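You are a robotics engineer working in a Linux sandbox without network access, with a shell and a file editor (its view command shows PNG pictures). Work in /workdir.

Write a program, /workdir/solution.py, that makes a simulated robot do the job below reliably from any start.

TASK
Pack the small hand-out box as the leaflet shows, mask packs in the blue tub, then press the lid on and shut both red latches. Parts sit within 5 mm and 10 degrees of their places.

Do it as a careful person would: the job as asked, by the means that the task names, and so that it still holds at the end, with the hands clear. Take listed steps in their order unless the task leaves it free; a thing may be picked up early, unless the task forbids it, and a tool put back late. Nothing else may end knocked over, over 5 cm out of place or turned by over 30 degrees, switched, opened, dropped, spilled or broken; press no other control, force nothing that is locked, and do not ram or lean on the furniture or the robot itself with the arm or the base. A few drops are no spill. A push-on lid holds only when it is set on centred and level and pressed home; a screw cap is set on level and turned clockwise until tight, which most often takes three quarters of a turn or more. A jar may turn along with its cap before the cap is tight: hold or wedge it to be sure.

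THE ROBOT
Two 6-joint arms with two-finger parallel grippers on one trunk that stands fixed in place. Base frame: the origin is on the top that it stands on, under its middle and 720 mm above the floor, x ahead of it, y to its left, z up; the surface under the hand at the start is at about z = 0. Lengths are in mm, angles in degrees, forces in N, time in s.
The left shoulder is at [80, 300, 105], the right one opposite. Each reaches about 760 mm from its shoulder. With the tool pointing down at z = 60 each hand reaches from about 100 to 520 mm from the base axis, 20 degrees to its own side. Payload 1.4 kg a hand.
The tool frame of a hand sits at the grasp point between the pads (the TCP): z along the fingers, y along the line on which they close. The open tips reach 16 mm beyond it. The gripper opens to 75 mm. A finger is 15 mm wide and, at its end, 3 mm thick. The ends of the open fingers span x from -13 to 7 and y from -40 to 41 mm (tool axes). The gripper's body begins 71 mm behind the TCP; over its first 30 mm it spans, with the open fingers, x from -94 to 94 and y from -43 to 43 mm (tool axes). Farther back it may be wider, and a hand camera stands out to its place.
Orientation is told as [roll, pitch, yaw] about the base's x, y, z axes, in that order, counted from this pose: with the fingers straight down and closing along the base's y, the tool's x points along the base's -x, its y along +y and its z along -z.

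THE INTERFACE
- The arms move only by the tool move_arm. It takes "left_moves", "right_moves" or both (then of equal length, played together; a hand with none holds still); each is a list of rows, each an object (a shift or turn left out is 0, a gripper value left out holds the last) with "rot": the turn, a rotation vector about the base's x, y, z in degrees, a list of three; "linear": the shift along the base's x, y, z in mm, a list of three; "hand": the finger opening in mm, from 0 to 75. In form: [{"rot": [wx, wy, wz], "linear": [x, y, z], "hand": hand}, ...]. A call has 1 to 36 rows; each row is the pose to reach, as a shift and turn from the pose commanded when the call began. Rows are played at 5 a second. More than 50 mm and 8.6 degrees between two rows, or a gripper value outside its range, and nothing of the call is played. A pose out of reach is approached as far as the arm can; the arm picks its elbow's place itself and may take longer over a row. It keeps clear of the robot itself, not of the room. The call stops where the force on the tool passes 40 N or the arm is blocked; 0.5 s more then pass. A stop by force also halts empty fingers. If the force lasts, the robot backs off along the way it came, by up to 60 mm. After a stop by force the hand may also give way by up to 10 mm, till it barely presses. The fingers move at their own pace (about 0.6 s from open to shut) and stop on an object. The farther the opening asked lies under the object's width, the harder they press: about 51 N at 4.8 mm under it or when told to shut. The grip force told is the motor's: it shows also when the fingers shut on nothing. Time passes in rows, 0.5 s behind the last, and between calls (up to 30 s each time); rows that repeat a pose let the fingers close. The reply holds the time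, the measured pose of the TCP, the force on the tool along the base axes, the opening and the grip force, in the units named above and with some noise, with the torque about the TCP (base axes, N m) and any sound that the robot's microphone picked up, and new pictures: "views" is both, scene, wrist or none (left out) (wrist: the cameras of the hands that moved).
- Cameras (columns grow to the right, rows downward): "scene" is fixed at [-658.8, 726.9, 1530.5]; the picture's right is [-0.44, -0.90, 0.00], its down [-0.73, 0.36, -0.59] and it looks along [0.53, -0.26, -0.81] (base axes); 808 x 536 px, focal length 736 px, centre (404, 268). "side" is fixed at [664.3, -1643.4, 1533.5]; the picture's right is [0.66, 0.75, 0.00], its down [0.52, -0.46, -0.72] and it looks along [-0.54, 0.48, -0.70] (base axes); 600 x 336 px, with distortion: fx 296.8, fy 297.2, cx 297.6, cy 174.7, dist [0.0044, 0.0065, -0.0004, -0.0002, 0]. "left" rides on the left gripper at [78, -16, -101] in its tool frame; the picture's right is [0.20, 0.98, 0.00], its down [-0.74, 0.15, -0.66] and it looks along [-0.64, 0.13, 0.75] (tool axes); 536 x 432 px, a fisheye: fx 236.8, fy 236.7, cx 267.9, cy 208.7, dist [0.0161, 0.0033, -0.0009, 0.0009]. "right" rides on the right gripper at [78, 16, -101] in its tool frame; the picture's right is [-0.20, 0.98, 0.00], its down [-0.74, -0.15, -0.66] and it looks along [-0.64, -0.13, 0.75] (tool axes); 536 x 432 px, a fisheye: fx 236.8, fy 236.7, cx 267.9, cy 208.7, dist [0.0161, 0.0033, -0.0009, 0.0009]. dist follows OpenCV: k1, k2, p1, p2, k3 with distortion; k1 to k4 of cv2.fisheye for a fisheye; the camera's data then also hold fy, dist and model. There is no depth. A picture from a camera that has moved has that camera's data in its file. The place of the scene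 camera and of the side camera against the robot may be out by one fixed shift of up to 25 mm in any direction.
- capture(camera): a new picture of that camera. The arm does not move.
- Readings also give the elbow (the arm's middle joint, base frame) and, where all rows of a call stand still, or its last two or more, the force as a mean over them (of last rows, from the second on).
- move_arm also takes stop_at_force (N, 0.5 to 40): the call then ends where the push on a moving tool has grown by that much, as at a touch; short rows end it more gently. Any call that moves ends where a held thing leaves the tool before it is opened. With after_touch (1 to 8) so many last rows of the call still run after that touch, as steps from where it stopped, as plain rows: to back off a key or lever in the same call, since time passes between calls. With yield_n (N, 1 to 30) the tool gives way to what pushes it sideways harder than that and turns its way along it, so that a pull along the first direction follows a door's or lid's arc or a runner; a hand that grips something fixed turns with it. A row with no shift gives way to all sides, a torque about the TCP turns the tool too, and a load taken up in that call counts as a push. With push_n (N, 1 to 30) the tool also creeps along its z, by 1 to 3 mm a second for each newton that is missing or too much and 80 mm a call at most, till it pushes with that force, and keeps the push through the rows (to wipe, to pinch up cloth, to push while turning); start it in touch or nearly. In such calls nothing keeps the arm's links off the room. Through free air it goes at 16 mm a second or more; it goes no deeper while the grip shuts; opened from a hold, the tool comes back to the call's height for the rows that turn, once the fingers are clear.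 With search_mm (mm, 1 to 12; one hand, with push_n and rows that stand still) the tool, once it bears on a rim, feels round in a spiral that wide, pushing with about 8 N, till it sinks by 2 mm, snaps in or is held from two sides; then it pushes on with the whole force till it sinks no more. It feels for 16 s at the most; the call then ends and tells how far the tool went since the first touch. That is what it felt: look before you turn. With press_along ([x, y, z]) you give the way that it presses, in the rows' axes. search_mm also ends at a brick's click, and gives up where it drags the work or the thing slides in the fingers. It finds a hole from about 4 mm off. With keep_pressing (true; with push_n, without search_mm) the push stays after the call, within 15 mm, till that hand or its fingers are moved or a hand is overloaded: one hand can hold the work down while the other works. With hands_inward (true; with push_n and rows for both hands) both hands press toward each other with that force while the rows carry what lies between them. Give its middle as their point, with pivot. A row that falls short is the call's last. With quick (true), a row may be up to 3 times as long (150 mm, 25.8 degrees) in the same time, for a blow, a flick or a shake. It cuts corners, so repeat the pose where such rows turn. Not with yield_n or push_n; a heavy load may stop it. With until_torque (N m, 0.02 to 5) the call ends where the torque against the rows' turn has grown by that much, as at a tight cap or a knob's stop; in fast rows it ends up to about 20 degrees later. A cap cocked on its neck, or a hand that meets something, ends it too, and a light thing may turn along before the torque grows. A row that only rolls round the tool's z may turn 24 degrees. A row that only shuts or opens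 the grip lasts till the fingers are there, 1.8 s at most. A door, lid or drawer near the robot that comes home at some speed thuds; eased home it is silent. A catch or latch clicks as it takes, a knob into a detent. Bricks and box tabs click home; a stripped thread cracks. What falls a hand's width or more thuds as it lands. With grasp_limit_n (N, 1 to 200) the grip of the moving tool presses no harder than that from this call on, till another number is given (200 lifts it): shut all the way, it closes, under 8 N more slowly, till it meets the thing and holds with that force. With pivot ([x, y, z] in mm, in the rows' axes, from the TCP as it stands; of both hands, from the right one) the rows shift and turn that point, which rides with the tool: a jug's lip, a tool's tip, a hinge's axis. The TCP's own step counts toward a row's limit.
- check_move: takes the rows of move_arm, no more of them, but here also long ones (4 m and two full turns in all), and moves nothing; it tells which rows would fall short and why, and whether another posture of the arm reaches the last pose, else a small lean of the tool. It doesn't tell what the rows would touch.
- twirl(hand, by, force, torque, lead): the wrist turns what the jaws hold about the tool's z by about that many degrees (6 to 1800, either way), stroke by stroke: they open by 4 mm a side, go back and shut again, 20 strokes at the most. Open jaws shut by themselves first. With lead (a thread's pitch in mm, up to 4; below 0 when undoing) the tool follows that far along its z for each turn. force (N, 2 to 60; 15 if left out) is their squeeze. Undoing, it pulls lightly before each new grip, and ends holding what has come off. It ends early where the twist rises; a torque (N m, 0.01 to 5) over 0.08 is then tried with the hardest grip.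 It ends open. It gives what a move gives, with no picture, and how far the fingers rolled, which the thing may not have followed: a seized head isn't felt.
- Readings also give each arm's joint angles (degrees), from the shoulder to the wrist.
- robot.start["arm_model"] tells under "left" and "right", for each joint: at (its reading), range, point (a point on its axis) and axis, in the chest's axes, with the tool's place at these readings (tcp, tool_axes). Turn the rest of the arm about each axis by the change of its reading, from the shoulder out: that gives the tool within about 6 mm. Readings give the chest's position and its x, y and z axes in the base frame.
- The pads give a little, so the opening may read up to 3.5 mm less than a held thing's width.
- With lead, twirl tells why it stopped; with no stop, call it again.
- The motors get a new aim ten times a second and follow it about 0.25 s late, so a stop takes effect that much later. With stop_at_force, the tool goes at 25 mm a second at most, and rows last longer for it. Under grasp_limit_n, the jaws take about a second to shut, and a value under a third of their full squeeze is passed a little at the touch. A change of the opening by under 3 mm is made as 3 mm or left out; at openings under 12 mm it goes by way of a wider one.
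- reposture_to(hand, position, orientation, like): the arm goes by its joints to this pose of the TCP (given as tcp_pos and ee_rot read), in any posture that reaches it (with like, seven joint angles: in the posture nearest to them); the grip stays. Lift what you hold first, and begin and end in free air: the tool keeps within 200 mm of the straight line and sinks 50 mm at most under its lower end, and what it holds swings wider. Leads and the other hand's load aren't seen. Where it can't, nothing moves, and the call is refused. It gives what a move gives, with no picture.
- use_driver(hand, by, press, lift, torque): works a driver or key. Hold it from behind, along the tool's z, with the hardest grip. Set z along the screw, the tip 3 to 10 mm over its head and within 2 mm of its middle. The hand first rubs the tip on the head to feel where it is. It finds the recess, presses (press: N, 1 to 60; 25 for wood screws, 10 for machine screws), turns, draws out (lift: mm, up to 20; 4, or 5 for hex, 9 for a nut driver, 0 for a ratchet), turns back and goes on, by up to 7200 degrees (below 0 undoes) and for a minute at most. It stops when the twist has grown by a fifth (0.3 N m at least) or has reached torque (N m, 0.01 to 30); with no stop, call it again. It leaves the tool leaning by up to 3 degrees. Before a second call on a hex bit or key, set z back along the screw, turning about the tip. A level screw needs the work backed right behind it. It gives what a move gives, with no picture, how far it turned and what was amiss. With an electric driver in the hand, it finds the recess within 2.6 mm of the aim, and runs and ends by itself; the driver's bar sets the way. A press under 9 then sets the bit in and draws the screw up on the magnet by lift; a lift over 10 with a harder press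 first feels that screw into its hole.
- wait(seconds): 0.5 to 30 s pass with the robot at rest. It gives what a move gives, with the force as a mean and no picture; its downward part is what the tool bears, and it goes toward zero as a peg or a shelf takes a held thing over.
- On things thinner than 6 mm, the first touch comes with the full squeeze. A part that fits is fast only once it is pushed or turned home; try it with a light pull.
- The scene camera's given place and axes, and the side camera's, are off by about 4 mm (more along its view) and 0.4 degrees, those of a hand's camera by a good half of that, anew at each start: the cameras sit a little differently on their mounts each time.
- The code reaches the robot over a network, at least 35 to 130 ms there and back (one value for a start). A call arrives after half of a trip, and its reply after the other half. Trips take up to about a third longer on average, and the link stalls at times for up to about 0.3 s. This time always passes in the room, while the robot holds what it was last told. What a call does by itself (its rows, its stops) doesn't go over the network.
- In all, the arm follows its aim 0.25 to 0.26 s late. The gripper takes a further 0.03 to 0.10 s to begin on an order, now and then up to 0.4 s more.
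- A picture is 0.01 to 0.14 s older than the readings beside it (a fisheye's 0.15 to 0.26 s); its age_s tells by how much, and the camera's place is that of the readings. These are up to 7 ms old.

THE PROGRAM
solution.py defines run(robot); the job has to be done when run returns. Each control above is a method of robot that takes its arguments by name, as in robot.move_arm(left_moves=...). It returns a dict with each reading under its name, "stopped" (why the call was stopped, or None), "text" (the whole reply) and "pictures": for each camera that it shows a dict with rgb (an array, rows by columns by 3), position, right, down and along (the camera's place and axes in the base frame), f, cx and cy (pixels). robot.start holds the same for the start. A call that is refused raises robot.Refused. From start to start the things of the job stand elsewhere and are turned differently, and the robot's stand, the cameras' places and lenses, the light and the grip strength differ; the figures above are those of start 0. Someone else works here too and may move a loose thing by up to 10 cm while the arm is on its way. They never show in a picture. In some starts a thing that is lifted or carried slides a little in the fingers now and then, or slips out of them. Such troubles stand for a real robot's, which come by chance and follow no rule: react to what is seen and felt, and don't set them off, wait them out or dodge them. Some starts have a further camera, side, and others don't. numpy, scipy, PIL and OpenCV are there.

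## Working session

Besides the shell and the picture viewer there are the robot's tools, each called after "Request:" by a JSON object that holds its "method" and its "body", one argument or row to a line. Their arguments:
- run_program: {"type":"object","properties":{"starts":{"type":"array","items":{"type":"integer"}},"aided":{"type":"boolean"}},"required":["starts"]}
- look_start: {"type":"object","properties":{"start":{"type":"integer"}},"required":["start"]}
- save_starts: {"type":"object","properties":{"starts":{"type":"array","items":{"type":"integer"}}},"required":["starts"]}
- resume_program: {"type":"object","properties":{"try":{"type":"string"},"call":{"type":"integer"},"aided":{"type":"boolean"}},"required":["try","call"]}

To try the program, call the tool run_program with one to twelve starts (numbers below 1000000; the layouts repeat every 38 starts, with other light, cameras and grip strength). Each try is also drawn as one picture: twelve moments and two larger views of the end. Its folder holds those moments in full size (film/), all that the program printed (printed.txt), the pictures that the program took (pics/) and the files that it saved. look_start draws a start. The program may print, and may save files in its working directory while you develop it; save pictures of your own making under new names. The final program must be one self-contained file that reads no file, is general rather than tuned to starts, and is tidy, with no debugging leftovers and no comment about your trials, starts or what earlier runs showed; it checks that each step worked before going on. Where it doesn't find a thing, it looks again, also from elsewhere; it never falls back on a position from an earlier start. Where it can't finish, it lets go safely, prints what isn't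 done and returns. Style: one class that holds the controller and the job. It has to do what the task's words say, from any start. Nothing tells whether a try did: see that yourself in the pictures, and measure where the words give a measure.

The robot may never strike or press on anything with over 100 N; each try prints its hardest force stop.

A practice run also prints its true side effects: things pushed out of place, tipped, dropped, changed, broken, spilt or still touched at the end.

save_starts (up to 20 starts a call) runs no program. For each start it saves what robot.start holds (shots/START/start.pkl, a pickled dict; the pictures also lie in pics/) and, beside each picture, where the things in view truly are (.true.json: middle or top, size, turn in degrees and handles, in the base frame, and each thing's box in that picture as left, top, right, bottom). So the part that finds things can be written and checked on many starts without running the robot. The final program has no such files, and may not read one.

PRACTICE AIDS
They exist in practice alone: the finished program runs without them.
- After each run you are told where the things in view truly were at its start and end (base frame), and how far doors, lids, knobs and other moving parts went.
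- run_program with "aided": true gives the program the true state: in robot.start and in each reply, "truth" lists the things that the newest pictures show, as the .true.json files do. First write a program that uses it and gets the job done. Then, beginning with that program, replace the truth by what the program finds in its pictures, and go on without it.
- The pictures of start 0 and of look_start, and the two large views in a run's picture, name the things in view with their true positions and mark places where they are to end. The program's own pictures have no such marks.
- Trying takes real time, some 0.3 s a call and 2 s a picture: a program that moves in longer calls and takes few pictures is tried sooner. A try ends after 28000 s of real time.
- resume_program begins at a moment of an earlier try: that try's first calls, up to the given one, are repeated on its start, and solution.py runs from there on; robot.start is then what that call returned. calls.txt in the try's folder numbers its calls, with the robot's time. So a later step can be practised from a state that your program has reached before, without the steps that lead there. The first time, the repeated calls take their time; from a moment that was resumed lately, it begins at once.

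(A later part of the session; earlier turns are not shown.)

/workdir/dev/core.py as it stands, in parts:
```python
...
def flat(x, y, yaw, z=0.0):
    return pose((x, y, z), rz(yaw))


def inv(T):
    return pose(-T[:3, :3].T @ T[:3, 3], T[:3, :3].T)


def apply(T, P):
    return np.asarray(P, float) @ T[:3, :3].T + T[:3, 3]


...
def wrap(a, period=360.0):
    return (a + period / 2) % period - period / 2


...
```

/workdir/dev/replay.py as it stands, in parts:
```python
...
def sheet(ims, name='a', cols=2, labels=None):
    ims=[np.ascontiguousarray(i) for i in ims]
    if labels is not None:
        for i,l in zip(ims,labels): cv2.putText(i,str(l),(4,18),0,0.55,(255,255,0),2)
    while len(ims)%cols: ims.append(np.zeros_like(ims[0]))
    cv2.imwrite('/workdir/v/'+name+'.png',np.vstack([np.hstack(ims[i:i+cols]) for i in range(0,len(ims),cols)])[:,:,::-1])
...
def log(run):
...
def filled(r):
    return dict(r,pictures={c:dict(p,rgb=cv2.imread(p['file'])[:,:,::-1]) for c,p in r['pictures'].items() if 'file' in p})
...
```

```bash
cd /workdir/runs; grep -v "TEXT" 020_start3/notes.txt | cut -c1-190 | tail -75
```

```text
171 489    down [-6.8 17.5 30.9 26.1  2.1  1.8]
173 494 look [ 0.   0.  -0.1 -0.   0.   0. ] bo0.86/179 ma0.43/15 wi0.54/63 wi*0.85/27 
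      ERR wipes [-2.7  0.4  3.6] 4.0 tilt 24 19 box [4.  2.  0.5] eye [ 0.3 -0.4  0.9]
173 494    in hand [ 0.4 -0.1 -0.4  0.1  0.7 -0.1] 20.6 
173 494    over [ 15.2  16.4  41.   17.1 -16.9  -1. ]
174 496 stop ['row 5 (row 5: joint 4 at its end (1 is at the shoulder); short by 2.0 mm and 4.0 de [ 10.7  15.6   6.1  15.9 -16.1  -0.8] [-0.2, -0.6, 0.7]
174 496    line [ -1.8  -2.6   1.8  15.7 -16.1  -0.8]
175 497 stop ['row 3 (row 3: joint 4 at its end (1 is at the shoulder); short by 2.0 mm and 4.0 de [  7.3   7.2  20.6  14.8 -15.3  -0.6] [0.3, 0.7, 0.1]
175 497    short [ 13.    8.3  33.2  14.5 -15.3  -0.6]
176 499 stop ['row 4 (row 4: joint 4 at its end (1 is at the shoulder); short by 3.0 mm and 3.0 de [  3.4  -0.4  29.7  13.3 -14.1  -0.2] [1.3, 1.2, -0.3]
176 499    down [ 10.1   2.7  27.3  13.1 -14.2  -0.1]
178 502 look [ 0.   0.1  0.1 -0.   0.  -0. ] bo0.87/180 wi0.54/63 wi*0.86/27 
      ERR wipes [-2.2  0.2  3.5] 3.9 tilt 24 20 box [4.9 1.3 0.3] eye [ 0.3 -0.4  0.9]
178 502    in hand [ 0.3  0.  -0.5  0.   0.4  0. ] 20.6 
178 502    over [ 13.3  18.   38.9  16.9 -16.9   0. ]
179 504 stop ['row 5 (row 5: joint 4 at its end (1 is at the shoulder); short by 2.0 mm and 4.0 de [  9.5  15.1   7.8  15.1 -15.2   0.3] [-0.1, -1.0, -0.2]
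179 504    line [ -2.6  -2.    3.6  14.8 -15.3   0.4]
180 506 stop ['row 3 (row 3: joint 4 at its end (1 is at the shoulder); short by 2.0 mm and 3.0 de [  4.6   7.6  22.2  14.2 -14.4   0.5] [-3.1, -6.3, -2.8]
180 506    short [ 10.    9.5  34.9  14.  -14.5   0.6]
181 508 stop ['row 5 (row 5: joint 4 at its end (1 is at the shoulder); short by 4.0 mm and 4.0 de [  3.    0.8  30.9  13.2 -13.4   0.8] [-0.1, 0.7, 0.7]
181 508    down [  9.6   5.1  28.7  12.9 -13.5   0.9]
183 511 look [ 0.   0.   0.1 -0.   0.  -0. ] bo0.87/189 wi0.53/62 wi*0.87/26 
      ERR wipes [-1.8 -0.7  3.5] 3.6 tilt 22 18 box [4.4 1.3 0.4] eye [ 0.3 -0.4  0.9]
183 511    in hand [0.6 0.  0.5 0.  0.8 0.1] 20.6 
183 511    over [ 15.1  13.5  38.6  15.5 -16.    0.1]
184 513 stop ['row 4 (row 4: joint 4 at its end (1 is at the shoulder); short by 1.0 mm and 4.0 de [  8.9  10.1   6.6  14.  -14.9   0. ] [-3.3, -6.1, -2.8]
184 513    line [ -0.8  -3.6   3.7  13.7 -15.    0. ]
185 514 stop ['row 3 (row 3: joint 4 at its end (1 is at the shoulder); short by 2.0 mm and 3.0 de [  4.4   2.6  22.1  13.5 -14.1   0. ] [0.3, 0.2, 1.6]
185 514    short [ 12.    7.2  35.7  13.2 -14.1   0.1]
186 516 stop ['row 4 (row 4: joint 4 at its end (1 is at the shoulder); short by 3.0 mm and 3.0 de [  0.8  -3.1  31.8  12.5 -13.5   0.2] [-2.7, -4.3, -0.4]
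186 516    down [ 10.1   4.1  30.6  12.2 -13.5   0.2]
189 520 look [ 0.  -0.   0.2  0.   0.  -0. ] bo0.85/236 ma0.52/19 wi0.49/50 
189 520 rests [-1.2 -1.5 26.9] 21.3 False
189 520 ==== wipes left 8.1 lean 22 at [17.  0. 47.] [ 173.  -251.2] -> [ 33.3 -68.    4. ] 
191 531 look [-0.1  0.   0.   0.  -0.1  0. ] bo0.69/104 
192 534 look [ 0.   0.  -0.1 -0.  -0.  -0. ] bo0.38/66 
192 534    over [-1.2 -1.  -5.   0.3  0.  -0.5]
193 536    line [-1.7 -0.  -0.1  0.   0.1  0.3]
194 539    at [ 1.   0.7  3.5 -0.2  0.1  0.4]
195 540    at [ 1.2 -3.3  1.6 -0.7 -0.1  0.1]
196 542    at [-0.5  1.  -4.4  0.4  0.3  0.2]
197 544 grip 20.6 19.5
198 550 look [-0.   0.  -0.1 -0.  -0.  -0. ] bo0.67/144 wi*0.70/22 LOST
      ERR wipes [ 0.7  1.  -1.2] 0.1 tilt 6 8 box [ 3.7 -0.1 -0.5] eye [-0.5 -0.1  0.8]
198 550    in hand [2.8 0.2 0.9 0.  1.2 0.5] 20.6 
199 554 look [ 0.   0.1  0.1 -0.   0.   0. ] bo0.54/183 ma0.51/19 wi*0.71/22 
      ERR wipes [ 0.5  1.2 -0. ] -0.5 tilt 2 2 box [ 3.5 -1.2 -0.5] eye [-0.5 -0.1  0.9]
199 554    in hand [-0.6 -0.1 -0.1 -0.  -1.3 -0. ] 20.6 
199 554    over [ 1.7 -1.3 44.  -2.3 -0.5 -0. ]
200 557    line [ 0.6 -2.3 -0.7 -0.5 -0.2 -0.4]
201 559    line [-0.   0.3 -0.3  0.1 -0.  -0.3]
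202 561    in [-0.9  2.6 14.6  0.7  0.1 -0.1]
203 564 stop stopped in row 7 (left hand): the force on the tool changed by as much as was asked;  [ 1.1 -1.2  7.  -0.5  0.   0.2] [-1.7, 4.9, -1.9]
203 564    short [ 0.9 -1.7  2.7 -0.5  0.   0.3]
204 565 stop stopped in row 4 (left hand): the force on the tool changed by as much as was asked;  [ 0.8 -1.5  7.5 -0.7 -0.1  0.1] [-2.6, 6.2, -1.1]
204 565    down [ 0.7 -2.2  3.1 -0.7 -0.1  0.2]
206 568 look [-0.   0.   0.1 -0.   0.  -0. ] bo0.49/183 ma0.56/24 
206 568 rests [3.1 2.9 3.3] 2.0 True
207 574 look [-0.1  0.   0.1  0.  -0.   0. ] bo0.83/210 tu0.48/83 
209 582 look [-0.   0.2  0.3  0.   0.  -0. ] bo0.72/184 tu0.54/83 ma0.51/28 wi0.54/24 wi0.46/19 wi0.56/28 
210 587 look [ 0.   0.2  0.  -0.  -0.  -0. ] bo0.77/182 li0.79/102 
212 595 look [ 0.1 -0.1  0.   0.   0.   0.1] bo0.78/199 ma0.59/32 ma0.57/27 
214 604 look [ 0.   0.4  0.1 -0.   0.1  0. ] tu0.40/45 ma0.44/22 wi0.59/18 
216 614 look [ 0.   0.1 -0.  -0.  -0.  -0. ] bo0.70/235 tu0.32/16 wi0.31/40 
217 620 look [ 0.1 -0.   0.2  0.   0.1  0. ] bo0.81/217 tu0.59/61 ma0.48/22 wi0.59/21 wi0.58/27 
218 623 look [ 0.   0.   0.1 -0.   0.   0. ] bo0.88/123 LOST
220 632 look [-0.1  0.1 -0.1  0.  -0.   0. ] bo0.54/71 li0.89/112 ma0.48/29 
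221 637 look [ 0.   0.2 -0.  -0.  -0.  -0. ] tu0.53/22 li0.84/170 
223 644 look [-0.  -0.1  0.2 -0.   0.   0. ] bo0.85/137 
224 649 look [-0.  -0.1  0.1  0.   0.   0. ]  
225 653 look [ 0. -0. -0.  0.  0.  0.]  
227 658 look [-0.  0.  0. -0. -0.  0.] li0.80/196 
229 665 look [ 0. -0.  0. -0.  0. -0.]  
231 672 look [ 0.1  0.  -0.1 -0.  -0.  -0. ] li0.86/137 
232 676 look [0. 0. 0. 0. 0. 0.]  
```

```bash
cd /workdir/runs; grep "====\|rests\|SLIP\|LOST\|SLID" 020_start9/notes.txt | cut -c1-170 | head -90
```

```text
19 67 ==== tub left 6.1 lean 0 at [54.  0. 37.] [546.5  96.6] -> [130. 560.   0.] 
27 104    in hand [ 1.9  0.6  7.4 -0.9 -0.3  0.6] 2.6 SLID
32 115 rests [ 209.1 -556.1   -2.4] 18.4 False
32 115 ==== tub left 4.0 lean 0 at [54.  0. 37.] [130.9 561.9] -> [-79.   0.   4.] 
39 132 SLIPPED tub [186.3 547.1 128.8] set()
41 139 ==== tub left 3.9 lean 0 at [54.  0. 37.] [127.6 571.9] -> [-79.   0.   4.] 
53 176 rests [ 0.5 -0.5  2.3] 0.7 True
53 176 ==== mask left 1.6 lean 0 at [ 0.  0. 47.] [325.3 429. ] -> [ -0. -34.   3.] 
65 210 rests [ 0.  -0.3 -0. ] 0.4 True
65 210 ==== mask left 2.0 lean 0 at [ 0.  0. 47.] [309.5 373. ] -> [  0. -68.   3.] 
77 244 rests [-0.8  0.5 -0.2] 0.5 True
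77 244 ==== mask left 2.3 lean 0 at [ 0.  0. 47.] [354.6 247.2] -> [0. 0. 3.] 
89 275 rests [ 1.9 -1.4  0.6] 1.0 True
89 275 ==== mask left 2.0 lean 0 at [ 0.  0. 47.] [241.8 510.7] -> [ 0. 34.  3.] 
101 311 rests [ 0.4  0.1 -0.9] 0.5 True
101 311 ==== mask right 2.7 lean 0 at [ 0.  0. 47.] [197.5 188.9] -> [ 0. 68.  3.] 
116 356 rests [-0.3  1.4 -2. ] 0.9 True
116 356 ==== wipes right 1.4 lean 0 at [ 0.  0. 47.] [ 266.8 -446.8] -> [33.3 34.   4. ] 
128 390 rests [0.3 0.3 0.2] 0.4 True
128 390 ==== wipes right 2.4 lean 0 at [ 0.  0. 47.] [ 385.2 -340.8] -> [33.3  0.   4. ] 
141 424 rests [2.3 0.9 1.1] 0.5 True
141 424 ==== wipes right 2.6 lean 0 at [ 0.  0. 47.] [ 440.9 -235.6] -> [ 33.3 -34.    4. ] 
154 459 rests [-0.8  1.   0. ] 0.3 True
154 459 ==== wipes right 2.7 lean 0 at [ 0.  0. 47.] [ 444.9 -432.3] -> [ 33.3 -68.    4. ] 
167 494 look [ 0.  -0.1 -0.1  0.  -0.   0. ] bo0.79/223 li0.60/116 wi0.51/37 LOST
167 494 rests [0.6 1.3 1.5] 0.5 True
167 494 ==== wipes right 4.0 lean 0 at [ 0.  0. 47.] [ 519.6 -315. ] -> [33.3 68.   4. ] 
180 530 rests [1.1 0.4 0.5] 1.4 True
180 530 ==== bottle right 2.0 lean 0 at [ 0.  0. 58.] [ 330.1 -234.4] -> [103.2 -34.    4. ] 
193 564 rests [-1.2  0.6  0.1] 0.9 True
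193 564 ==== bottle right 2.2 lean 0 at [ 0.  0. 58.] [ 421.2 -147.9] -> [103.2  -0.    4. ] 
205 599 rests [ 0.2  0.6 -0. ] 0.5 True
205 599 ==== bottle right 2.3 lean 0 at [ 0.  0. 58.] [ 502.  -167.7] -> [103.2 -68.    4. ] 
218 635 rests [0.5 0.7 1.1] 0.5 True
218 635 ==== bottle right 2.7 lean 0 at [ 0.  0. 58.] [ 528.7 -399.7] -> [103.2  34.    4. ] 
230 669 rests [-0.6  1.8  2.6] 0.6 True
230 669 ==== bottle right 3.0 lean 0 at [ 0.  0. 58.] [512.7 -17.7] -> [103.2  68.    4. ] 
236 686 look [-0.  -0.1 -0.1  0.1 -0.  -0. ] bo0.68/254 wi0.58/75 bo*0.72/44 LOST
237 690 look [ 0.  -0.1 -0.   0.1 -0.   0. ] bo0.61/266 wi0.52/96 bo*0.74/44 LOST
242 702 look [-0. -0.  0.  0.  0. -0.] bo0.62/268 wi0.51/100 LOST
242 702 rests [-0.3  3.1  1.5] 1.1 True
242 702 ==== lid left 2.6 lean 0 at [ 0.  0. 31.] [588.9 353.2] -> [-0.  -0.  70.2] 
290 802 rests [ 4.4 -4.8  0.7] 1.0 False
290 802 ==== lid left 2.2 lean 0 at [ 0.  0. 31.] [238.7   7.7] -> [ 0.  -0.  70.2] 
291 805 look [ 0.  -0.   0.   0.1 -0.  -0. ] li0.90/420 LOST
343 900 rests [-3.3  1.9  1.4] 1.6 False
343 900 ==== lid left 2.7 lean 0 at [ 0.  0. 31.] [241.3   5. ] -> [ 0.  -0.  70.2] 
364 940 rests [-2.3  0.2  0.2] 1.4 False
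364 940 ==== lid left 2.3 lean 0 at [ 0.  0. 31.] [238.9   3.9] -> [-0.  -0.  70.2] 
431 1060    in hand [ 1.   0.   6.7 -0.2 -1.8 -0. ] 17.5 SLID
446 1086 rests [-1.5  1.7 -0.3] 1.4 False
446 1086 ==== lid left 2.3 lean 0 at [ 0.  0. 31.] [237.3   2.6] -> [ 0.  -0.  70.2] 
497 1179 rests [ 2.   0.1 -0.3] 1.4 False
497 1179 ==== lid left 2.2 lean 0 at [ 0.  0. 31.] [233.1   3.5] -> [ 0.  -0.  70.2] 
519 1221 rests [-1.6  1.   0. ] 1.1 False
519 1221 ==== lid left 2.1 lean 0 at [ 0.  0. 31.] [235.5   1.9] -> [-0.  -0.  70.2] 
541 1262 rests [-0.2  0.5  0.9] 1.1 False
541 1262 ==== lid left 2.2 lean 0 at [ 0.  0. 31.] [234.2   1.9] -> [-0.  -0.  70.2] 
563 1303 rests [-0.3  0.4  0.6] 0.9 False
563 1303 ==== lid left 2.1 lean 0 at [ 0.  0. 31.] [234.7   2.5] -> [ 0.  -0.  70.2] 
584 1343 rests [-0.1  0.1  0.9] 0.9 False
584 1343 ==== lid left 2.1 lean 0 at [ 0.  0. 31.] [234.3   2.1] -> [ 0.   0.  70.2] 
605 1382 rests [0.6 0.8 0.9] 1.0 False
605 1382 ==== lid left 2.1 lean 0 at [ 0.  0. 31.] [234.5   1.6] -> [ 0.  -0.  70.2] 
692 1540 rests [ 5.2 -3.7  5.7] 2.3 False
692 1540 ==== lid right 3.3 lean -10 at [ 0.  0. 31.] [231.    6.1] -> [ 0.   0.  70.2] 
791 1721 rests [ 2.  -1.2  2.7] 1.3 False
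791 1721 ==== lid left 2.2 lean 0 at [ 0.  0. 31.] [236.7   4. ] -> [ 0.   0.  70.2] 
881 1886 rests [ 1.7 -3.2  6.5] 2.6 False
881 1886 ==== lid right 3.8 lean -10 at [ 0.  0. 31.] [237.7   5.1] -> [ 0.   0.  70.2] 
972 2053 rests [ 1.3 -1.9  3.2] 1.1 False
972 2053 ==== lid left 2.2 lean 0 at [ 0.  0. 31.] [236.3   4.7] -> [ 0.   0.  70.2] 
1062 2218 rests [ 5.  -4.6  7.2] 2.4 False
1062 2218 ==== lid right 3.6 lean -10 at [ 0.  0. 31.] [234.2   6.8] -> [ 0.   0.  70.2] 
1161 2397 rests [ 0.9 -1.3  3.5] 0.9 False
1161 2397 ==== lid left 2.1 lean 0 at [ 0.  0. 31.] [235.6   5.4] -> [ 0.   0.  70.2] 
1242 2545 rests [0.8 0.3 4. ] 0.8 False
1242 2545 ==== lid left 2.0 lean 0 at [ 0.  0. 31.] [237.1   4. ] -> [ 0.   0.  70.2] 
1339 2714 rests [ 0.7 -1.6  4.1] 0.8 False
1339 2714 ==== lid left 2.0 lean 0 at [ 0.  0. 31.] [238.1   6.9] -> [ 0.   0.  70.2] 
1440 2890 rests [ 1.1 -0.8  4.6] 0.8 False
1440 2890 ==== lid left 2.0 lean 0 at [ 0.  0. 31.] [239.6   5.9] -> [ 0.   0.  70.2] 
1539 3061 rests [ 0.2 -1.1  4.8] 0.6 False
1539 3061 ==== lid left 2.1 lean 0 at [ 0.  0. 31.] [240.8   6.1] -> [ 0.   0.  70.2] 
1617 3200 rests [ 1.9 -1.7  5.5] 0.6 False
1617 3200 ==== lid left 2.1 lean 0 at [ 0.  0. 31.] [240.3   6.1] -> [ 0.   0.  70.2] 
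1660 3283 rests [ 0.8 -2.3  5.6] 0.5 False
1660 3283 ==== lid left 2.0 lean 0 at [ 0.  0. 31.] [241.5   6.7] -> [ 0.   0.  70.2] 
1707 3374 rests [ 0.9 -1.7  5.7] 0.6 False
1707 3374 ==== lid left 2.1 lean 0 at [ 0.  0. 31.] [242.2   5.2] -> [ 0.   0.  70.2] 
```

```bash
cd /workdir/runs; grep -v "TEXT" 020_start3/notes.txt | cut -c1-200 | awk '($1>=128 && $1<=173) || /ERR wipes/' | tail -75;  grep "====\|rests\|SLIP\|LOST\|SLID" 020_start3/notes.txt | cut -c1-170 
```

```text
132 393    over [-0.8 -2.7 37.2 -1.2 -0.1  0.3]
133 396    line [-0.7 -0.2 -0.  -0.4  0.   0.1]
134 398    in [ 0.2  1.2 13.6  0.5 -0.3  0. ]
135 401 stop stopped in row 9 (right hand): the force on the tool changed by as much as was asked; [ 1.5  1.2  2.3  0.7 -0.5  0.1] [-1.1, 0.1, -0.5]
135 401    down [ 2.   1.8 -1.5  0.7 -0.5  0.1]
137 404 look [-0.   0.   0.1 -0.  -0.   0. ] bo0.72/297 
137 404 rests [-2.8  0.2 -0.8] 1.6 True
137 404 ==== wipes right 2.9 lean 0 at [ 0.  0. 47.] [ 473.2 -215.5] -> [33.3 34.   4. ] 
138 409 look [-0. -0.  0.  0. -0. -0.]  
139 411 look [-0.  0. -0.  0.  0.  0.]  
139 411    over [-1.8 -0.5  0.2 -0.2  0.7  0.2]
140 414    line [-0.4  0.1 -1.9 -0.1  0.3  0. ]
141 416    at [ 0.5 -0.2  0.1 -0.1 -0.2 -0.1]
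142 418 grip 20.6 20.6
143 422 look [ 0.  0.  0.  0.  0. -0.] bo0.86/224 ma0.47/21 wi*0.77/41 wi0.52/46 
      ERR wipes [-1.2  1.7 -0.8] 0.6 tilt 1 1 box [ 0.1 -0.7  0.1] eye [ 0.6 -0.1  0.8]
143 422    in hand [-0.3 -0.4  1.1  0.4  0.1  0. ] 20.6 
144 426 look [-0.  0.  0. -0. -0.  0.] bo0.74/267 wi*0.85/38 wi0.57/58 
      ERR wipes [-0.6  2.2 -1.5] 0.1 tilt 0 1 box [ 0.6 -0.9  0. ] eye [ 0.6 -0.1  0.8]
144 426    in hand [ 0.2 -0.1  0.2  0.1  0.1  0. ] 20.6 
144 426    over [-1.2 -2.8 39.5 -0.4  0.   0.1]
145 428    line [-0.2  0.1  2.7  0.1  0.   0.2]
146 431    in [ 0.2  0.4 12.   0.1  0.1  0.3]
147 433    down [ 0.8  0.1 -2.3  0.2 -0.1  0.2]
149 437 look [-0. -0.  0.  0.  0. -0.] bo0.76/249 wi0.57/57 
149 437 rests [ 0.6  0.2 -1.8] 0.8 True
149 437 ==== wipes right 2.7 lean 0 at [ 0.  0. 47.] [ 410.7 -567.7] -> [33.3 68.   4. ] 
150 442 look [-0. -0. -0.  0. -0.  0.]  
151 445 look [-0.   0.  -0.1  0.  -0.  -0. ]  
151 445    over [-0.9 -0.5 -1.7  0.5  0.1 -0.1]
152 447    line [ 0.2 -0.8 -1.1 -0.1  0.2 -0.2]
153 450    at [ 0.3 -0.3  1.3 -0.2  0.  -0.2]
154 452 grip 20.6 21.0
155 457 look [-0.  -0.   0.1  0.   0.  -0. ] bo0.82/196 ma0.53/24 wi0.52/50 wi*0.70/48 
      ERR wipes [ 0.6  0.8 -0.9] 0.4 tilt 2 1 box [ 0.8 -0.4  0.1] eye [ 0.7 -0.1  0.7]
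155 457    in hand [ 0.   0.6  6.6 -0.2 -2.1  0.3] 20.4 SLID
156 460 look [-0.   0.1 -0.  -0.   0.   0. ] bo0.80/214 li0.31/31 wi0.57/66 wi*0.70/43 
      ERR wipes [2.6 0.5 0.6] 0.6 tilt 0 0 box [3.1 2.1 0.6] eye [ 0.7 -0.1  0.7]
156 460    in hand [ 1.4 -0.1 -0.3  0.2  0.6  0. ] 20.4 
156 460    over [-4.1 -1.5 39.6  0.1 -0.4  0. ]
157 463    line [-0.2 -0.8  2.1 -0.2 -0.1  0.2]
158 465 stop stopped in row 8 (right hand): the force on the tool changed by as much as was asked; [-0.  -1.7  8.9 -0.3 -0.   0.1] [-2.7, -3.0, -2.2]
158 465    short [-0.  -1.8 20.9 -0.3 -0.   0.1]
159 467 stop stopped in row 7 (right hand): the force on the tool changed by as much as was asked; [-0.8 -5.4 20.  -1.1  0.1  0.1] [-3.1, -3.6, -2.6]
159 467    down [-1.  -6.2 15.8 -1.1  0.1  0.1]
161 471 look [-0.   0.2 -0.  -0.1 -0.   0. ] bo0.80/208 li0.33/31 wi0.56/62 wi*0.61/35 
      ERR wipes [ 2.4  0.1 -0.7] -0.1 tilt 6 9 box [4.7 2.6 0.7] eye [ 0.7 -0.1  0.7]
161 471    in hand [-6.4  0.2  2.5 -0.1 -6.5  0.1] 20.4 SLID
161 471    over [ 0.9  6.7 39.5  6.3  0.5  0.2]
162 474    line [-0.8  4.2  1.9  1.4  0.1  0. ]
163 476    line [-0.7  0.8  0.5  0.3  0.1 -0. ]
164 478 stop stopped in row 8 (right hand): the force on the tool changed by as much as was asked; [-0.4 -6.9  5.3 -1.5 -0.  -0.4] [-1.4, -2.2, 0.4]
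164 478    in [-0.5 -8.5 17.1 -1.5 -0.  -0.4]
165 479 stop stopped in row 4 (right hand): the force on the tool changed by as much as was asked; [ 0.2 -6.4 22.  -1.7 -0.3 -0.2] [-3.5, -5.5, -2.0]
165 479    short [ 0.2 -7.8 17.7 -1.6 -0.2 -0.3]
166 481 stop stopped in row 5 (right hand): the force on the tool changed by as much as was asked; [-0.5 -7.  21.3 -1.4 -0.2 -0.3] [-1.1, -2.3, -1.0]
166 481    down [-0.5 -8.1 17.1 -1.4 -0.2 -0.3]
168 484 look [ 0.   0.1  0.  -0.1  0.   0. ] bo0.83/213 wi0.55/57 wi*0.88/29 
      ERR wipes [-1.6  0.8  2.8] 1.5 tilt 39 29 box [4.3 1.5 0.6] eye [ 0.7 -0.1  0.8]
168 484    in hand [-32.6  -0.6  -7.    0.5 -38.3  -0.5] 20.6 SLID
168 484    over [-4.1 34.6 50.  38.5  4.4  0.8]
169 487 stop ['row 5 (row 5: joint 4 at its end (1 is at the shoulder); short by 1.0 mm and 4.0 de [ 5.1  8.8  3.6 29.9  4.6 -0.5] [-2.6, -3.9, -1.1]
169 487    line [-3.5 -5.2  3.3 30.1  3.6  1.1]
170 488 stop ['row 3 (row 3: joint 4 at its end (1 is at the shoulder); short by 1.0 mm and 4.0 de [ 0.8  2.6 19.5 28.6  4.2 -0.3] [-0.6, -1.3, 0.6]
170 488    short [-8.3 22.4 37.4 28.8  3.3  1.2]
171 489 stop ['row 4 (row 4: joint 4 at its end (1 is at the shoulder); short by 3.0 mm and 4.0 de [-0.7 -3.1 28.9 25.9  2.9  0.4] [-0.3, 0.0, 2.1]
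171 489    down [-6.8 17.5 30.9 26.1  2.1  1.8]
173 494 look [ 0.   0.  -0.1 -0.   0.   0. ] bo0.86/179 ma0.43/15 wi0.54/63 wi*0.85/27 
      ERR wipes [-2.7  0.4  3.6] 4.0 tilt 24 19 box [4.  2.  0.5] eye [ 0.3 -0.4  0.9]
173 494    in hand [ 0.4 -0.1 -0.4  0.1  0.7 -0.1] 20.6 
173 494    over [ 15.2  16.4  41.   17.1 -16.9  -1. ]
      ERR wipes [-2.2  0.2  3.5] 3.9 tilt 24 20 box [4.9 1.3 0.3] eye [ 0.3 -0.4  0.9]
      ERR wipes [-1.8 -0.7  3.5] 3.6 tilt 22 18 box [4.4 1.3 0.4] eye [ 0.3 -0.4  0.9]
      ERR wipes [ 0.7  1.  -1.2] 0.1 tilt 6 8 box [ 3.7 -0.1 -0.5] eye [-0.5 -0.1  0.8]
      ERR wipes [ 0.5  1.2 -0. ] -0.5 tilt 2 2 box [ 3.5 -1.2 -0.5] eye [-0.5 -0.1  0.9]
19 68 ==== tub left 4.5 lean 0 at [54.  0. 37.] [530.6  49. ] -> [-79.   0.   4.] 
28 104 ==== tub left 4.4 lean 0 at [54.  0. 37.] [527.6  47.4] -> [-79.   0.   4.] 
44 146 rests [ 1.3 -1.2  2.5] 1.4 True
44 146 ==== mask left 1.3 lean 0 at [ 0.  0. 47.] [302.6 345.5] -> [  0. -34.   3.] 
56 179 rests [-0.3 -0.5  0.3] 1.1 True
56 179 ==== mask left 1.8 lean 0 at [ 0.  0. 47.] [330.8 292. ] -> [-0.  0.  3.] 
68 213 rests [ 0.9 -0.4 -0.3] 0.8 True
68 213 ==== mask left 1.9 lean 0 at [ 0.  0. 47.] [351.1 546.8] -> [ 0. 34.  3.] 
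82 252 rests [ 1.5 -0.9  0.2] 0.9 True
82 252 ==== mask left 2.7 lean 12 at [ 0.  0. 47.] [172.4 369.9] -> [-0. 68.  3.] 
94 286 rests [ 0.7 -0.3  0.2] 1.2 True
94 286 ==== mask left 4.1 lean 0 at [-17.   0.  47.] [197.5 202. ] -> [  0. -68.   3.] 
106 320 rests [-0.6 -0.2  0.2] 0.4 True
106 320 ==== wipes right 1.4 lean 0 at [ 0.  0. 47.] [ 208.8 -515.8] -> [ 33.3 -34.    4. ] 
125 369 rests [-1.6 -0.6  0.4] 1.1 True
125 369 ==== wipes right 2.6 lean 0 at [ 0.  0. 47.] [ 289.  -305.6] -> [33.3  0.   4. ] 
137 404 rests [-2.8  0.2 -0.8] 1.6 True
137 404 ==== wipes right 2.9 lean 0 at [ 0.  0. 47.] [ 473.2 -215.5] -> [33.3 34.   4. ] 
149 437 rests [ 0.6  0.2 -1.8] 0.8 True
149 437 ==== wipes right 2.7 lean 0 at [ 0.  0. 47.] [ 410.7 -567.7] -> [33.3 68.   4. ] 
155 457    in hand [ 0.   0.6  6.6 -0.2 -2.1  0.3] 20.4 SLID
161 471    in hand [-6.4  0.2  2.5 -0.1 -6.5  0.1] 20.4 SLID
168 484    in hand [-32.6  -0.6  -7.    0.5 -38.3  -0.5] 20.6 SLID
189 520 rests [-1.2 -1.5 26.9] 21.3 False
189 520 ==== wipes left 8.1 lean 22 at [17.  0. 47.] [ 173.  -251.2] -> [ 33.3 -68.    4. ] 
198 550 look [-0.   0.  -0.1 -0.  -0.  -0. ] bo0.67/144 wi*0.70/22 LOST
206 568 rests [3.1 2.9 3.3] 2.0 True
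218 623 look [ 0.   0.   0.1 -0.   0.   0. ] bo0.88/123 LOST
```

View /workdir/runs/020_start3/film.png

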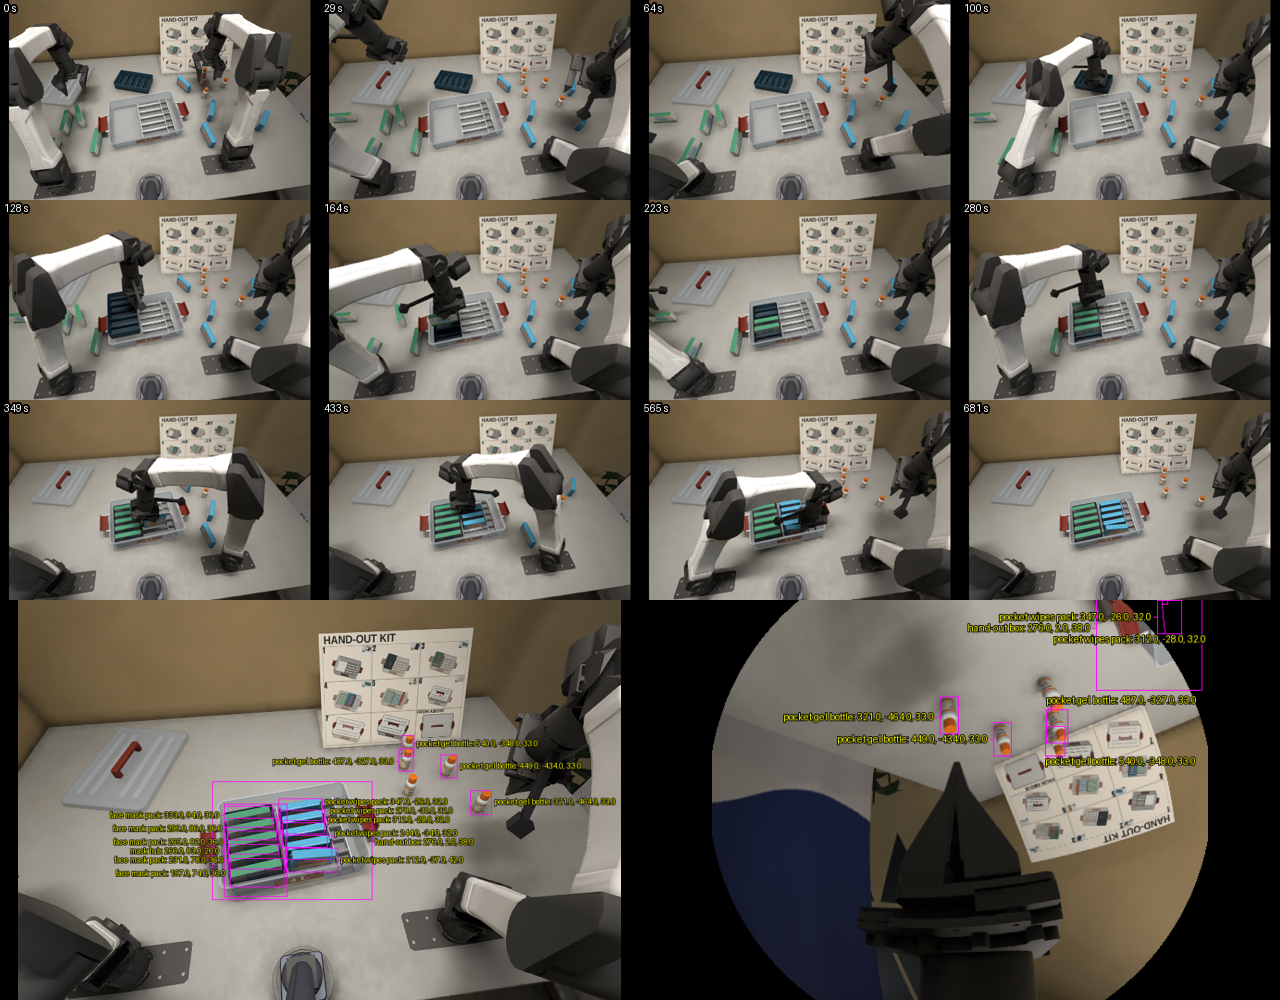

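```bash
cd /workdir/dev; python3 - <<'E'
from replay import *
run='020_start3'; L=log(run); ims=[]; names=[]
for n in (155,156,160,167,199,206):
    for c,p in filled(L[n][2])['pictures'].items():
        im=p['rgb'][40:280,130:430]
        ims.append(cv2.resize((255*(im/255.)**0.8).astype(np.uint8),None,fx=2,fy=2,interpolation=cv2.INTER_CUBIC)); names.append(n)
sheet(ims,cols=3,labels=names)
for run in ('020_start3','020_start9','019_start11'):
    L=log(run); last={}
    n=[n for n in L if len([t for t in L[n][2].get('truth',[]) if 'wipes' in t['name'] and t['centre'][2]<45 and t['centre'][2]>30])>=4 and any('box' in t['name'] for t in L[n][2]['truth'])]
    tr=L[n[-1] if run!='020_start9' else n[3]][2]['truth']; b=[t for t in tr if 'box' in t['name']][0]; B=flat(*b['centre'][:2],b['yaw'])
    print(run,n[-1])
    for t in tr:
        if 'box' not in t['name']: print('  ',t['name'],apply(inv(B),t['centre']),round(wrap(t['yaw']-b['yaw'],180),1),t['tilt'],t['size'])
E
```

```text
020_start3 233
   mask tub [-81.6  -1.5  26. ] 1.0 0 [112.0, 190.0, 44.0]
   face mask pack [-79.9 -71.   36. ] 2.0 0 [100.0, 18.0, 56.0]
   pocket wipes pack [33.6 32.7 32. ] 0.0 0 [100.0, 21.0, 56.0]
   pocket gel bottle [349.3 175.5  33. ] -75.0 0 [26.0, 26.0, 66.0]
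   face mask pack [-80.7  -2.6  36. ] 1.0 0 [100.0, 18.0, 56.0]
   pocket wipes pack [ 32.1 -67.7  42. ] 0.0 14 [100.0, 21.0, 56.0]
   pocket gel bottle [451.7 126.5  33. ] 63.0 0 [26.0, 26.0, 66.0]
   face mask pack [-80.3 -36.8  36. ] 1.0 0 [100.0, 18.0, 56.0]
   pocket wipes pack [ 32.5 -35.6  32. ] 0.0 0 [100.0, 21.0, 56.0]
   pocket gel bottle [375.7 226.   33. ] 87.0 0 [26.0, 26.0, 66.0]
   face mask pack [-81.1  31.7  36. ] 1.0 0 [100.0, 18.0, 56.0]
   pocket wipes pack [32.  -1.4 32. ] 0.0 0 [100.0, 21.0, 56.0]
   pocket gel bottle [468.2  -4.   33. ] -11.0 0 [26.0, 26.0, 66.0]
   face mask pack [-85.5  66.3  36. ] 2.0 0 [100.0, 18.0, 56.0]
   pocket wipes pack [35.3 67.7 32. ] 0.0 0 [100.0, 21.0, 56.0]
020_start9 1797
   mask tub [-79.1   0.2  26. ] -1.0 0 [112.0, 190.0, 44.0]
   face mask pack [-78.2  34.3  36. ] -1.0 0 [100.0, 18.0, 56.0]
   pocket wipes pack [ 33.2 -32.9  32. ] 0.0 0 [100.0, 21.0, 56.0]
   pocket gel bottle [-184.1  142.7   33. ] 69.0 0 [26.0, 26.0, 66.0]
   face mask pack [-77.4  68.3  36. ] -1.0 0 [100.0, 18.0, 56.0]
   pocket wipes pack [34.8 35.2 32. ] 0.0 0 [100.0, 21.0, 56.0]
   pocket gel bottle [-270.5    8.6   33. ] 89.0 0 [26.0, 26.0, 66.0]
   face mask pack [-78.   -0.7  36. ] -1.0 0 [100.0, 18.0, 56.0]
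   pocket wipes pack [ 33.4 -66.9  32. ] 0.0 0 [100.0, 21.0, 56.0]
   pocket gel bottle [-300.8  390.7   33. ] -22.0 0 [26.0, 26.0, 66.0]
   face mask pack [-80.7 -66.9  36. ] -1.0 0 [100.0, 18.0, 56.0]
   pocket wipes pack [36.   1.3 32. ] 0.0 0 [100.0, 21.0, 56.0]
   pocket gel bottle [-265.7  159.8   33. ] -1.0 0 [26.0, 26.0, 66.0]
   face mask pack [-79.9 -33.8  36. ] -1.0 0 [100.0, 18.0, 56.0]
   pocket wipes pack [-287.9  306.1   28. ] -35.0 0 [100.0, 21.0, 56.0]
019_start11 338
   mask tub [-80.9  -2.2  26. ] 0.0 0 [112.0, 190.0, 44.0]
   face mask pack [-79.1 -36.6  36. ] 0.0 0 [100.0, 18.0, 56.0]
   pocket wipes pack [32.4 34.3 32. ] 0.0 0 [100.0, 21.0, 56.0]
   pocket gel bottle [104.   67.8  37. ] -43.0 0 [26.0, 26.0, 66.0]
   face mask pack [-80.  -68.8  36. ] 0.0 0 [100.0, 18.0, 56.0]
   pocket wipes pack [31.5 67.7 32. ] 0.0 0 [100.0, 21.0, 56.0]
   pocket gel bottle [104.6 -67.2  37. ] 67.0 0 [26.0, 26.0, 66.0]
   face mask pack [-79.9  -2.3  36. ] 0.0 0 [100.0, 18.0, 56.0]
   pocket wipes pack [34.4  0.8 32. ] 1.0 0 [100.0, 21.0, 56.0]
   pocket gel bottle [101.7 -33.6  37. ] 35.0 0 [26.0, 26.0, 66.0]
   face mask pack [-78.7  31.8  36. ] 0.0 0 [100.0, 18.0, 56.0]
   pocket wipes pack [ 32.1 -34.2  32. ] 1.0 0 [100.0, 21.0, 56.0]
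   pocket gel bottle [103.9  33.6  37. ] -71.0 0 [26.0, 26.0, 66.0]
   face mask pack [-80.4  67.3  36. ] -1.0 0 [100.0, 18.0, 56.0]
   pocket wipes pack [ 33.  -67.5  32. ] 0.0 0 [100.0, 21.0, 56.0]
```

View /workdir/v/a.png

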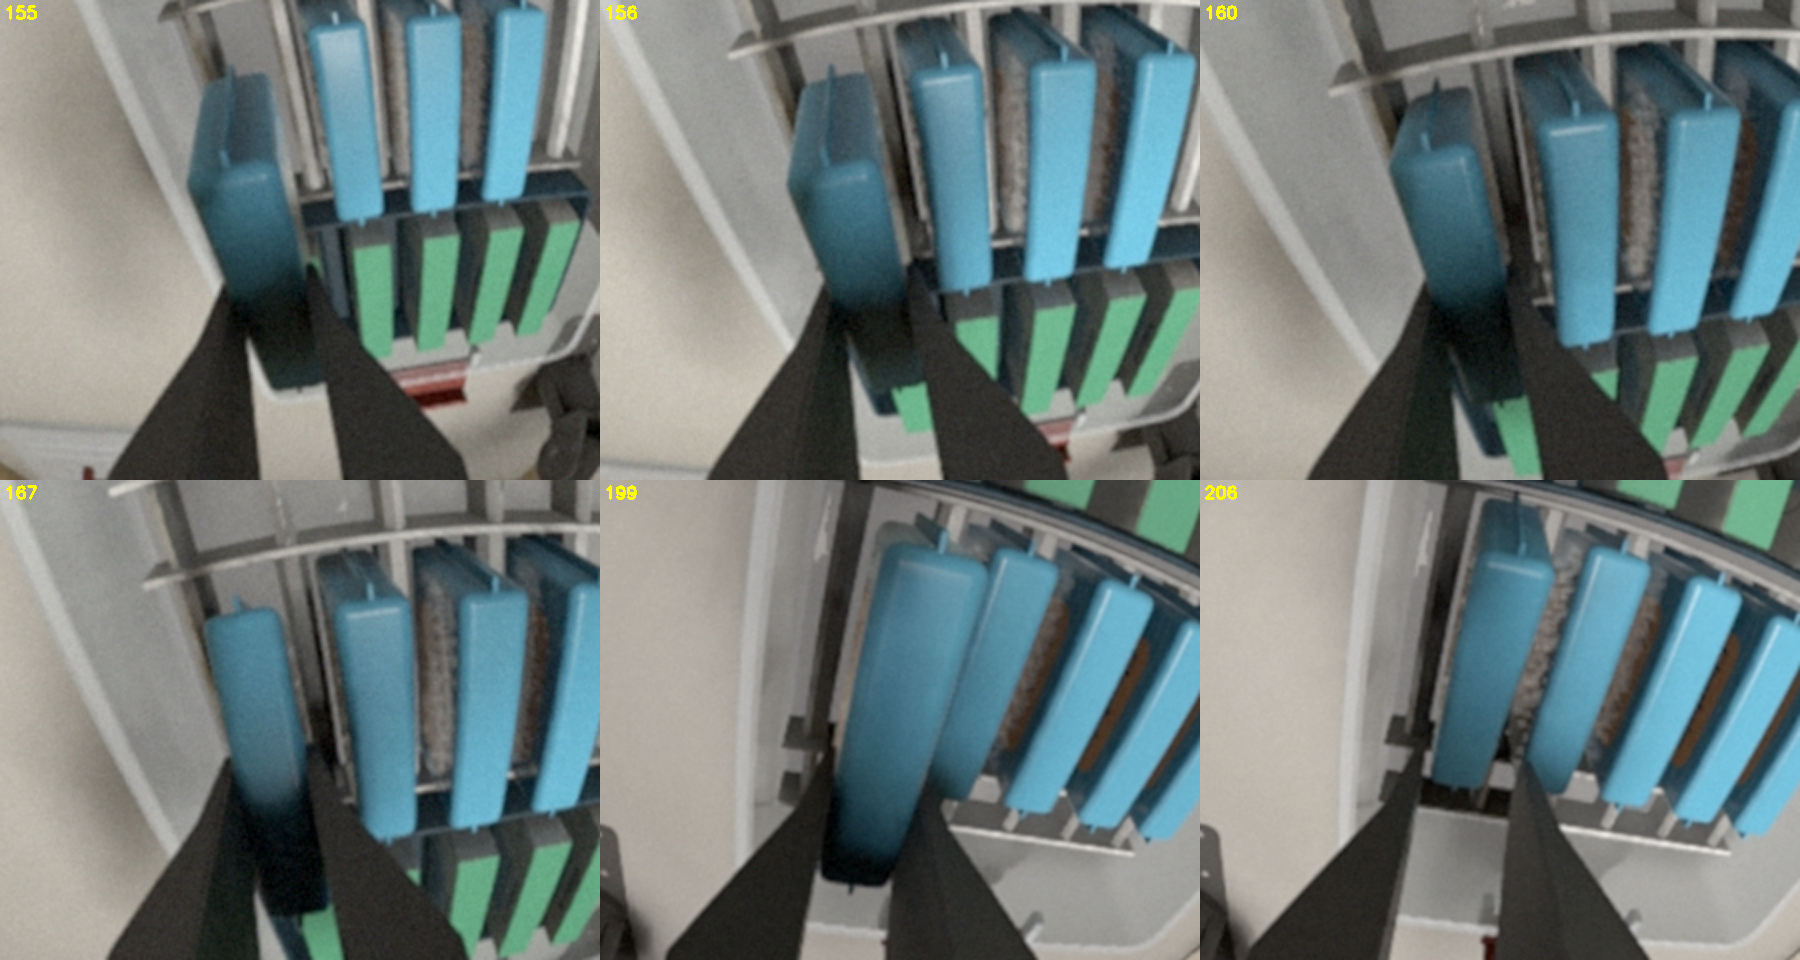

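```bash
cd /workdir/runs; grep -v "TEXT" 020_start9/notes.txt | cut -c1-190 | awk '($1>=242 && $1<=290)'; grep "TEXT" 020_start9/notes.txt | grep -i "heard" | sed 's/stops so far[^]]*//' | cut -c1-150 | head -20
```

```text
242 702 look [-0. -0.  0.  0.  0. -0.] bo0.62/268 wi0.51/100 LOST
242 702 rests [-0.3  3.1  1.5] 1.1 True
242 702 ==== lid left 2.6 lean 0 at [ 0.  0. 31.] [588.9 353.2] -> [-0.  -0.  70.2] 
244 711 look [ 0.   0.   0.2 -0.1  0.1  0. ] li0.94/414 
245 714 look [ 0. -0. -0.  0. -0.  0.] li0.92/490 
245 714    over [ 1.5 -1.3 -5.9 -0.1  0.7  0.1]
246 716    line [ 0.4 -0.7  0.5 -0.1  0.1  0.1]
247 718    at [-0.3 -0.3  2.6  0.1 -0.3  0. ]
248 720    at [-0.2  1.1  0.7  0.2 -0.3 -0.3]
249 721 grip 17.5 47.4
250 726 look [0. 0. 0. 0. 0. 0.] li*0.82/518 
250 726    in hand [ 1.9  0.5 -0.7 -0.4  3.5  0.4] 17.5 
251 730 look [0. 0. 0. 0. 0. 0.] li*0.79/518 
251 730    in hand [ 0.  -0.1 -0.2  0.1 -0.2 -0.1] 17.5 
251 730    over [ 5.8 -7.7 21.8 -0.9 -1.1 -0.6]
252 734    line [ 2.1 -2.6  0.6 -0.6 -0.8 -0.3]
253 736    line [ 1.3 -0.4  1.1 -0.1 -0.5  0.1]
254 737    line [ 0.4  1.3  1.4  0.1 -0.1  0.2]
255 739    line [-1.4  2.  -1.8  0.3  0.3  0.1]
255 739    in [-1.6  2.2  9.2  0.3  0.3  0.1]
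256 740 stop stopped in row 4 (left hand): the force on the tool changed by as much as was asked;  [-1.3  2.5 12.5  0.2  0.2  0.1] [-1.6, 4.5, -1.5]
256 740    short [-1.5  2.4  8.7  0.2  0.2  0.1]
257 742 stop stopped in row 5 (left hand): the force on the tool changed by as much as was asked;  [-1.1  2.6 12.5  0.2  0.1  0.1] [-1.8, 2.4, 0.6]
257 742    down [-1.3  2.5  8.7  0.2  0.1  0.1]
259 746 look [0. 0. 0. 0. 0. 0.] li*0.80/518 
259 746    in hand [ 0.1 -0.1 -0.1  0.2  0.2 -0.1] 17.5 
259 746    over [-0.7  0.6 21.5 -0.1  0.3  0.1]
260 748    line [-1.9  1.1  1.   0.4  0.5 -0. ]
261 750    line [-1.1 -0.3 -1.   0.2  0.4 -0. ]
261 750    in [-1.3 -0.1 13.9  0.2  0.4 -0. ]
262 752 stop stopped in row 5 (left hand): the force on the tool changed by as much as was asked;  [-0.5  1.4 12.5 -0.3  0.   0. ] [-0.3, 4.3, -3.5]
262 752    short [-0.6  1.   8.6 -0.3 -0.   0. ]
263 754 stop stopped in row 5 (left hand): the force on the tool changed by as much as was asked;  [-0.8  1.3 12.4 -0.2  0.   0. ] [1.0, 0.9, 1.1]
263 754    down [-0.9  1.   8.5 -0.2 -0.  -0. ]
265 757 look [0. 0. 0. 0. 0. 0.] li*0.76/521 
265 757    in hand [ 0.  -0.1 -0.   0.1  0.1 -0.1] 17.5 
265 757    over [-0.9  0.7 20.9  0.2  0.4 -0.3]
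266 760    line [-1.3  2.2  0.3  0.6  0.6 -0.3]
267 762    line [-1.5  0.   0.5 -0.1  0.4  0.1]
268 763    line [-0.3 -0.4  0.8 -0.1  0.3  0.2]
268 763    in [-0.5 -0.5 13.8 -0.1  0.3  0.2]
269 765 stop stopped in row 6 (left hand): the force on the tool changed by as much as was asked;  [ 2.1 -1.3 10.5 -0.1 -0.9  0.4] [-1.2, 3.7, -2.7]
269 765    short [ 2.6 -1.5  6.6 -0.2 -0.9  0.4]
270 766 stop stopped in row 4 (left hand): the force on the tool changed by as much as was asked;  [ 2.9 -1.2 10.  -0.2 -1.   0.5] [-2.1, 4.4, -2.4]
270 766    down [ 3.4 -1.5  6.1 -0.2 -1.   0.5]
272 770 look [0. 0. 0. 0. 0. 0.] li*0.81/518 
272 770    in hand [ 0.1 -0.3  0.   0.3 -0.  -0.2] 17.5 
272 770    over [-0.5 -1.9 21.7 -0.8  0.   0.2]
273 773    line [-0.3 -0.   2.5 -0.2  0.2 -0.1]
273 773    in [-0.5 -0.1 19.5 -0.2  0.2 -0.1]
274 775 stop stopped in row 6 (left hand): the force on the tool changed by as much as was asked;  [-2.2  3.9 12.9  0.4  0.5 -0.1] [-0.2, 4.6, -3.6]
274 775    short [-2.5  3.9  9.1  0.4  0.4 -0.1]
275 776 stop stopped in row 5 (left hand): the force on the tool changed by as much as was asked;  [-2.   4.1 12.8  0.4  0.5 -0.1] [-0.3, 0.9, -0.5]
275 776    down [-2.3  4.1  9.   0.4  0.4 -0.1]
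277 779 look [0. 0. 0. 0. 0. 0.] li*0.82/521 
277 779    in hand [ 0.  -0.   0.   0.   0.1 -0. ] 17.5 
277 779    over [-1.9  0.1 20.6 -0.1  0.5 -0.6]
278 782    line [-0.7  0.5  1.2  0.2  0.4  0.1]
278 782    in [-0.9  0.6 18.2  0.2  0.4  0.1]
279 785 stop stopped in row 8 (left hand): the force on the tool changed by as much as was asked;  [ 3.4 -0.4  9.1  0.1 -0.8  0.7] [-2.1, 4.3, -1.9]
279 785    short [ 3.9 -0.5  5.1  0.1 -0.8  0.7]
280 786 stop stopped in row 4 (left hand): the force on the tool changed by as much as was asked;  [ 3.3 -0.5  9.2 -0.  -0.9  0.6] [-0.8, 5.1, -3.4]
280 786    down [ 3.8 -0.7  5.3 -0.1 -0.9  0.6]
281 788    press 7 0 [-0.7 -0.   6.8] [-1.   0.7 -1.2  0.2  0.3 -0.1]
282 789    press 11 0.1 [-0.6 -1.9 14.1] [-1.5  1.3 -1.9  0.3  0.5 -0.1]
283 791    press 15 -0.7 [ 0.5 -2.  16.5] [-2.9  2.  -2.5  0.4  0.6 -0.3]
284 792    press 19 -1.1 [-0.4 -0.1 19.2] [-2.4  2.8 -3.1  0.7  0.7 -0.2]
285 794    press 23 -1.2 [-0.6  0.9 20. ] [-3.1  3.6 -5.6  1.3  1.  -0.2]
286 796    press 27 -0.4 [ 1.2 -2.9 23.8] [-3.8  4.6 -7.9  1.6  1.2 -0.3]
287 797    press 30 0.4 [ 1.8 -3.7 24.9] [-3.8  4.9 -8.8  1.5  1.3 -0.2]
288 799 stop [] [ 35.6 -26.2  19.3  -6.4 -11.    1. ] [-0.7, 2.4, 28.3]
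290 802 look [ 0.  0. -0. -0.  0.  0.] li0.91/452 
290 802 rests [ 4.4 -4.8  0.7] 1.0 False
290 802 ==== lid left 2.2 lean 0 at [ 0.  0. 31.] [238.7   7.7] -> [ 0.  -0.  70.2] 
```

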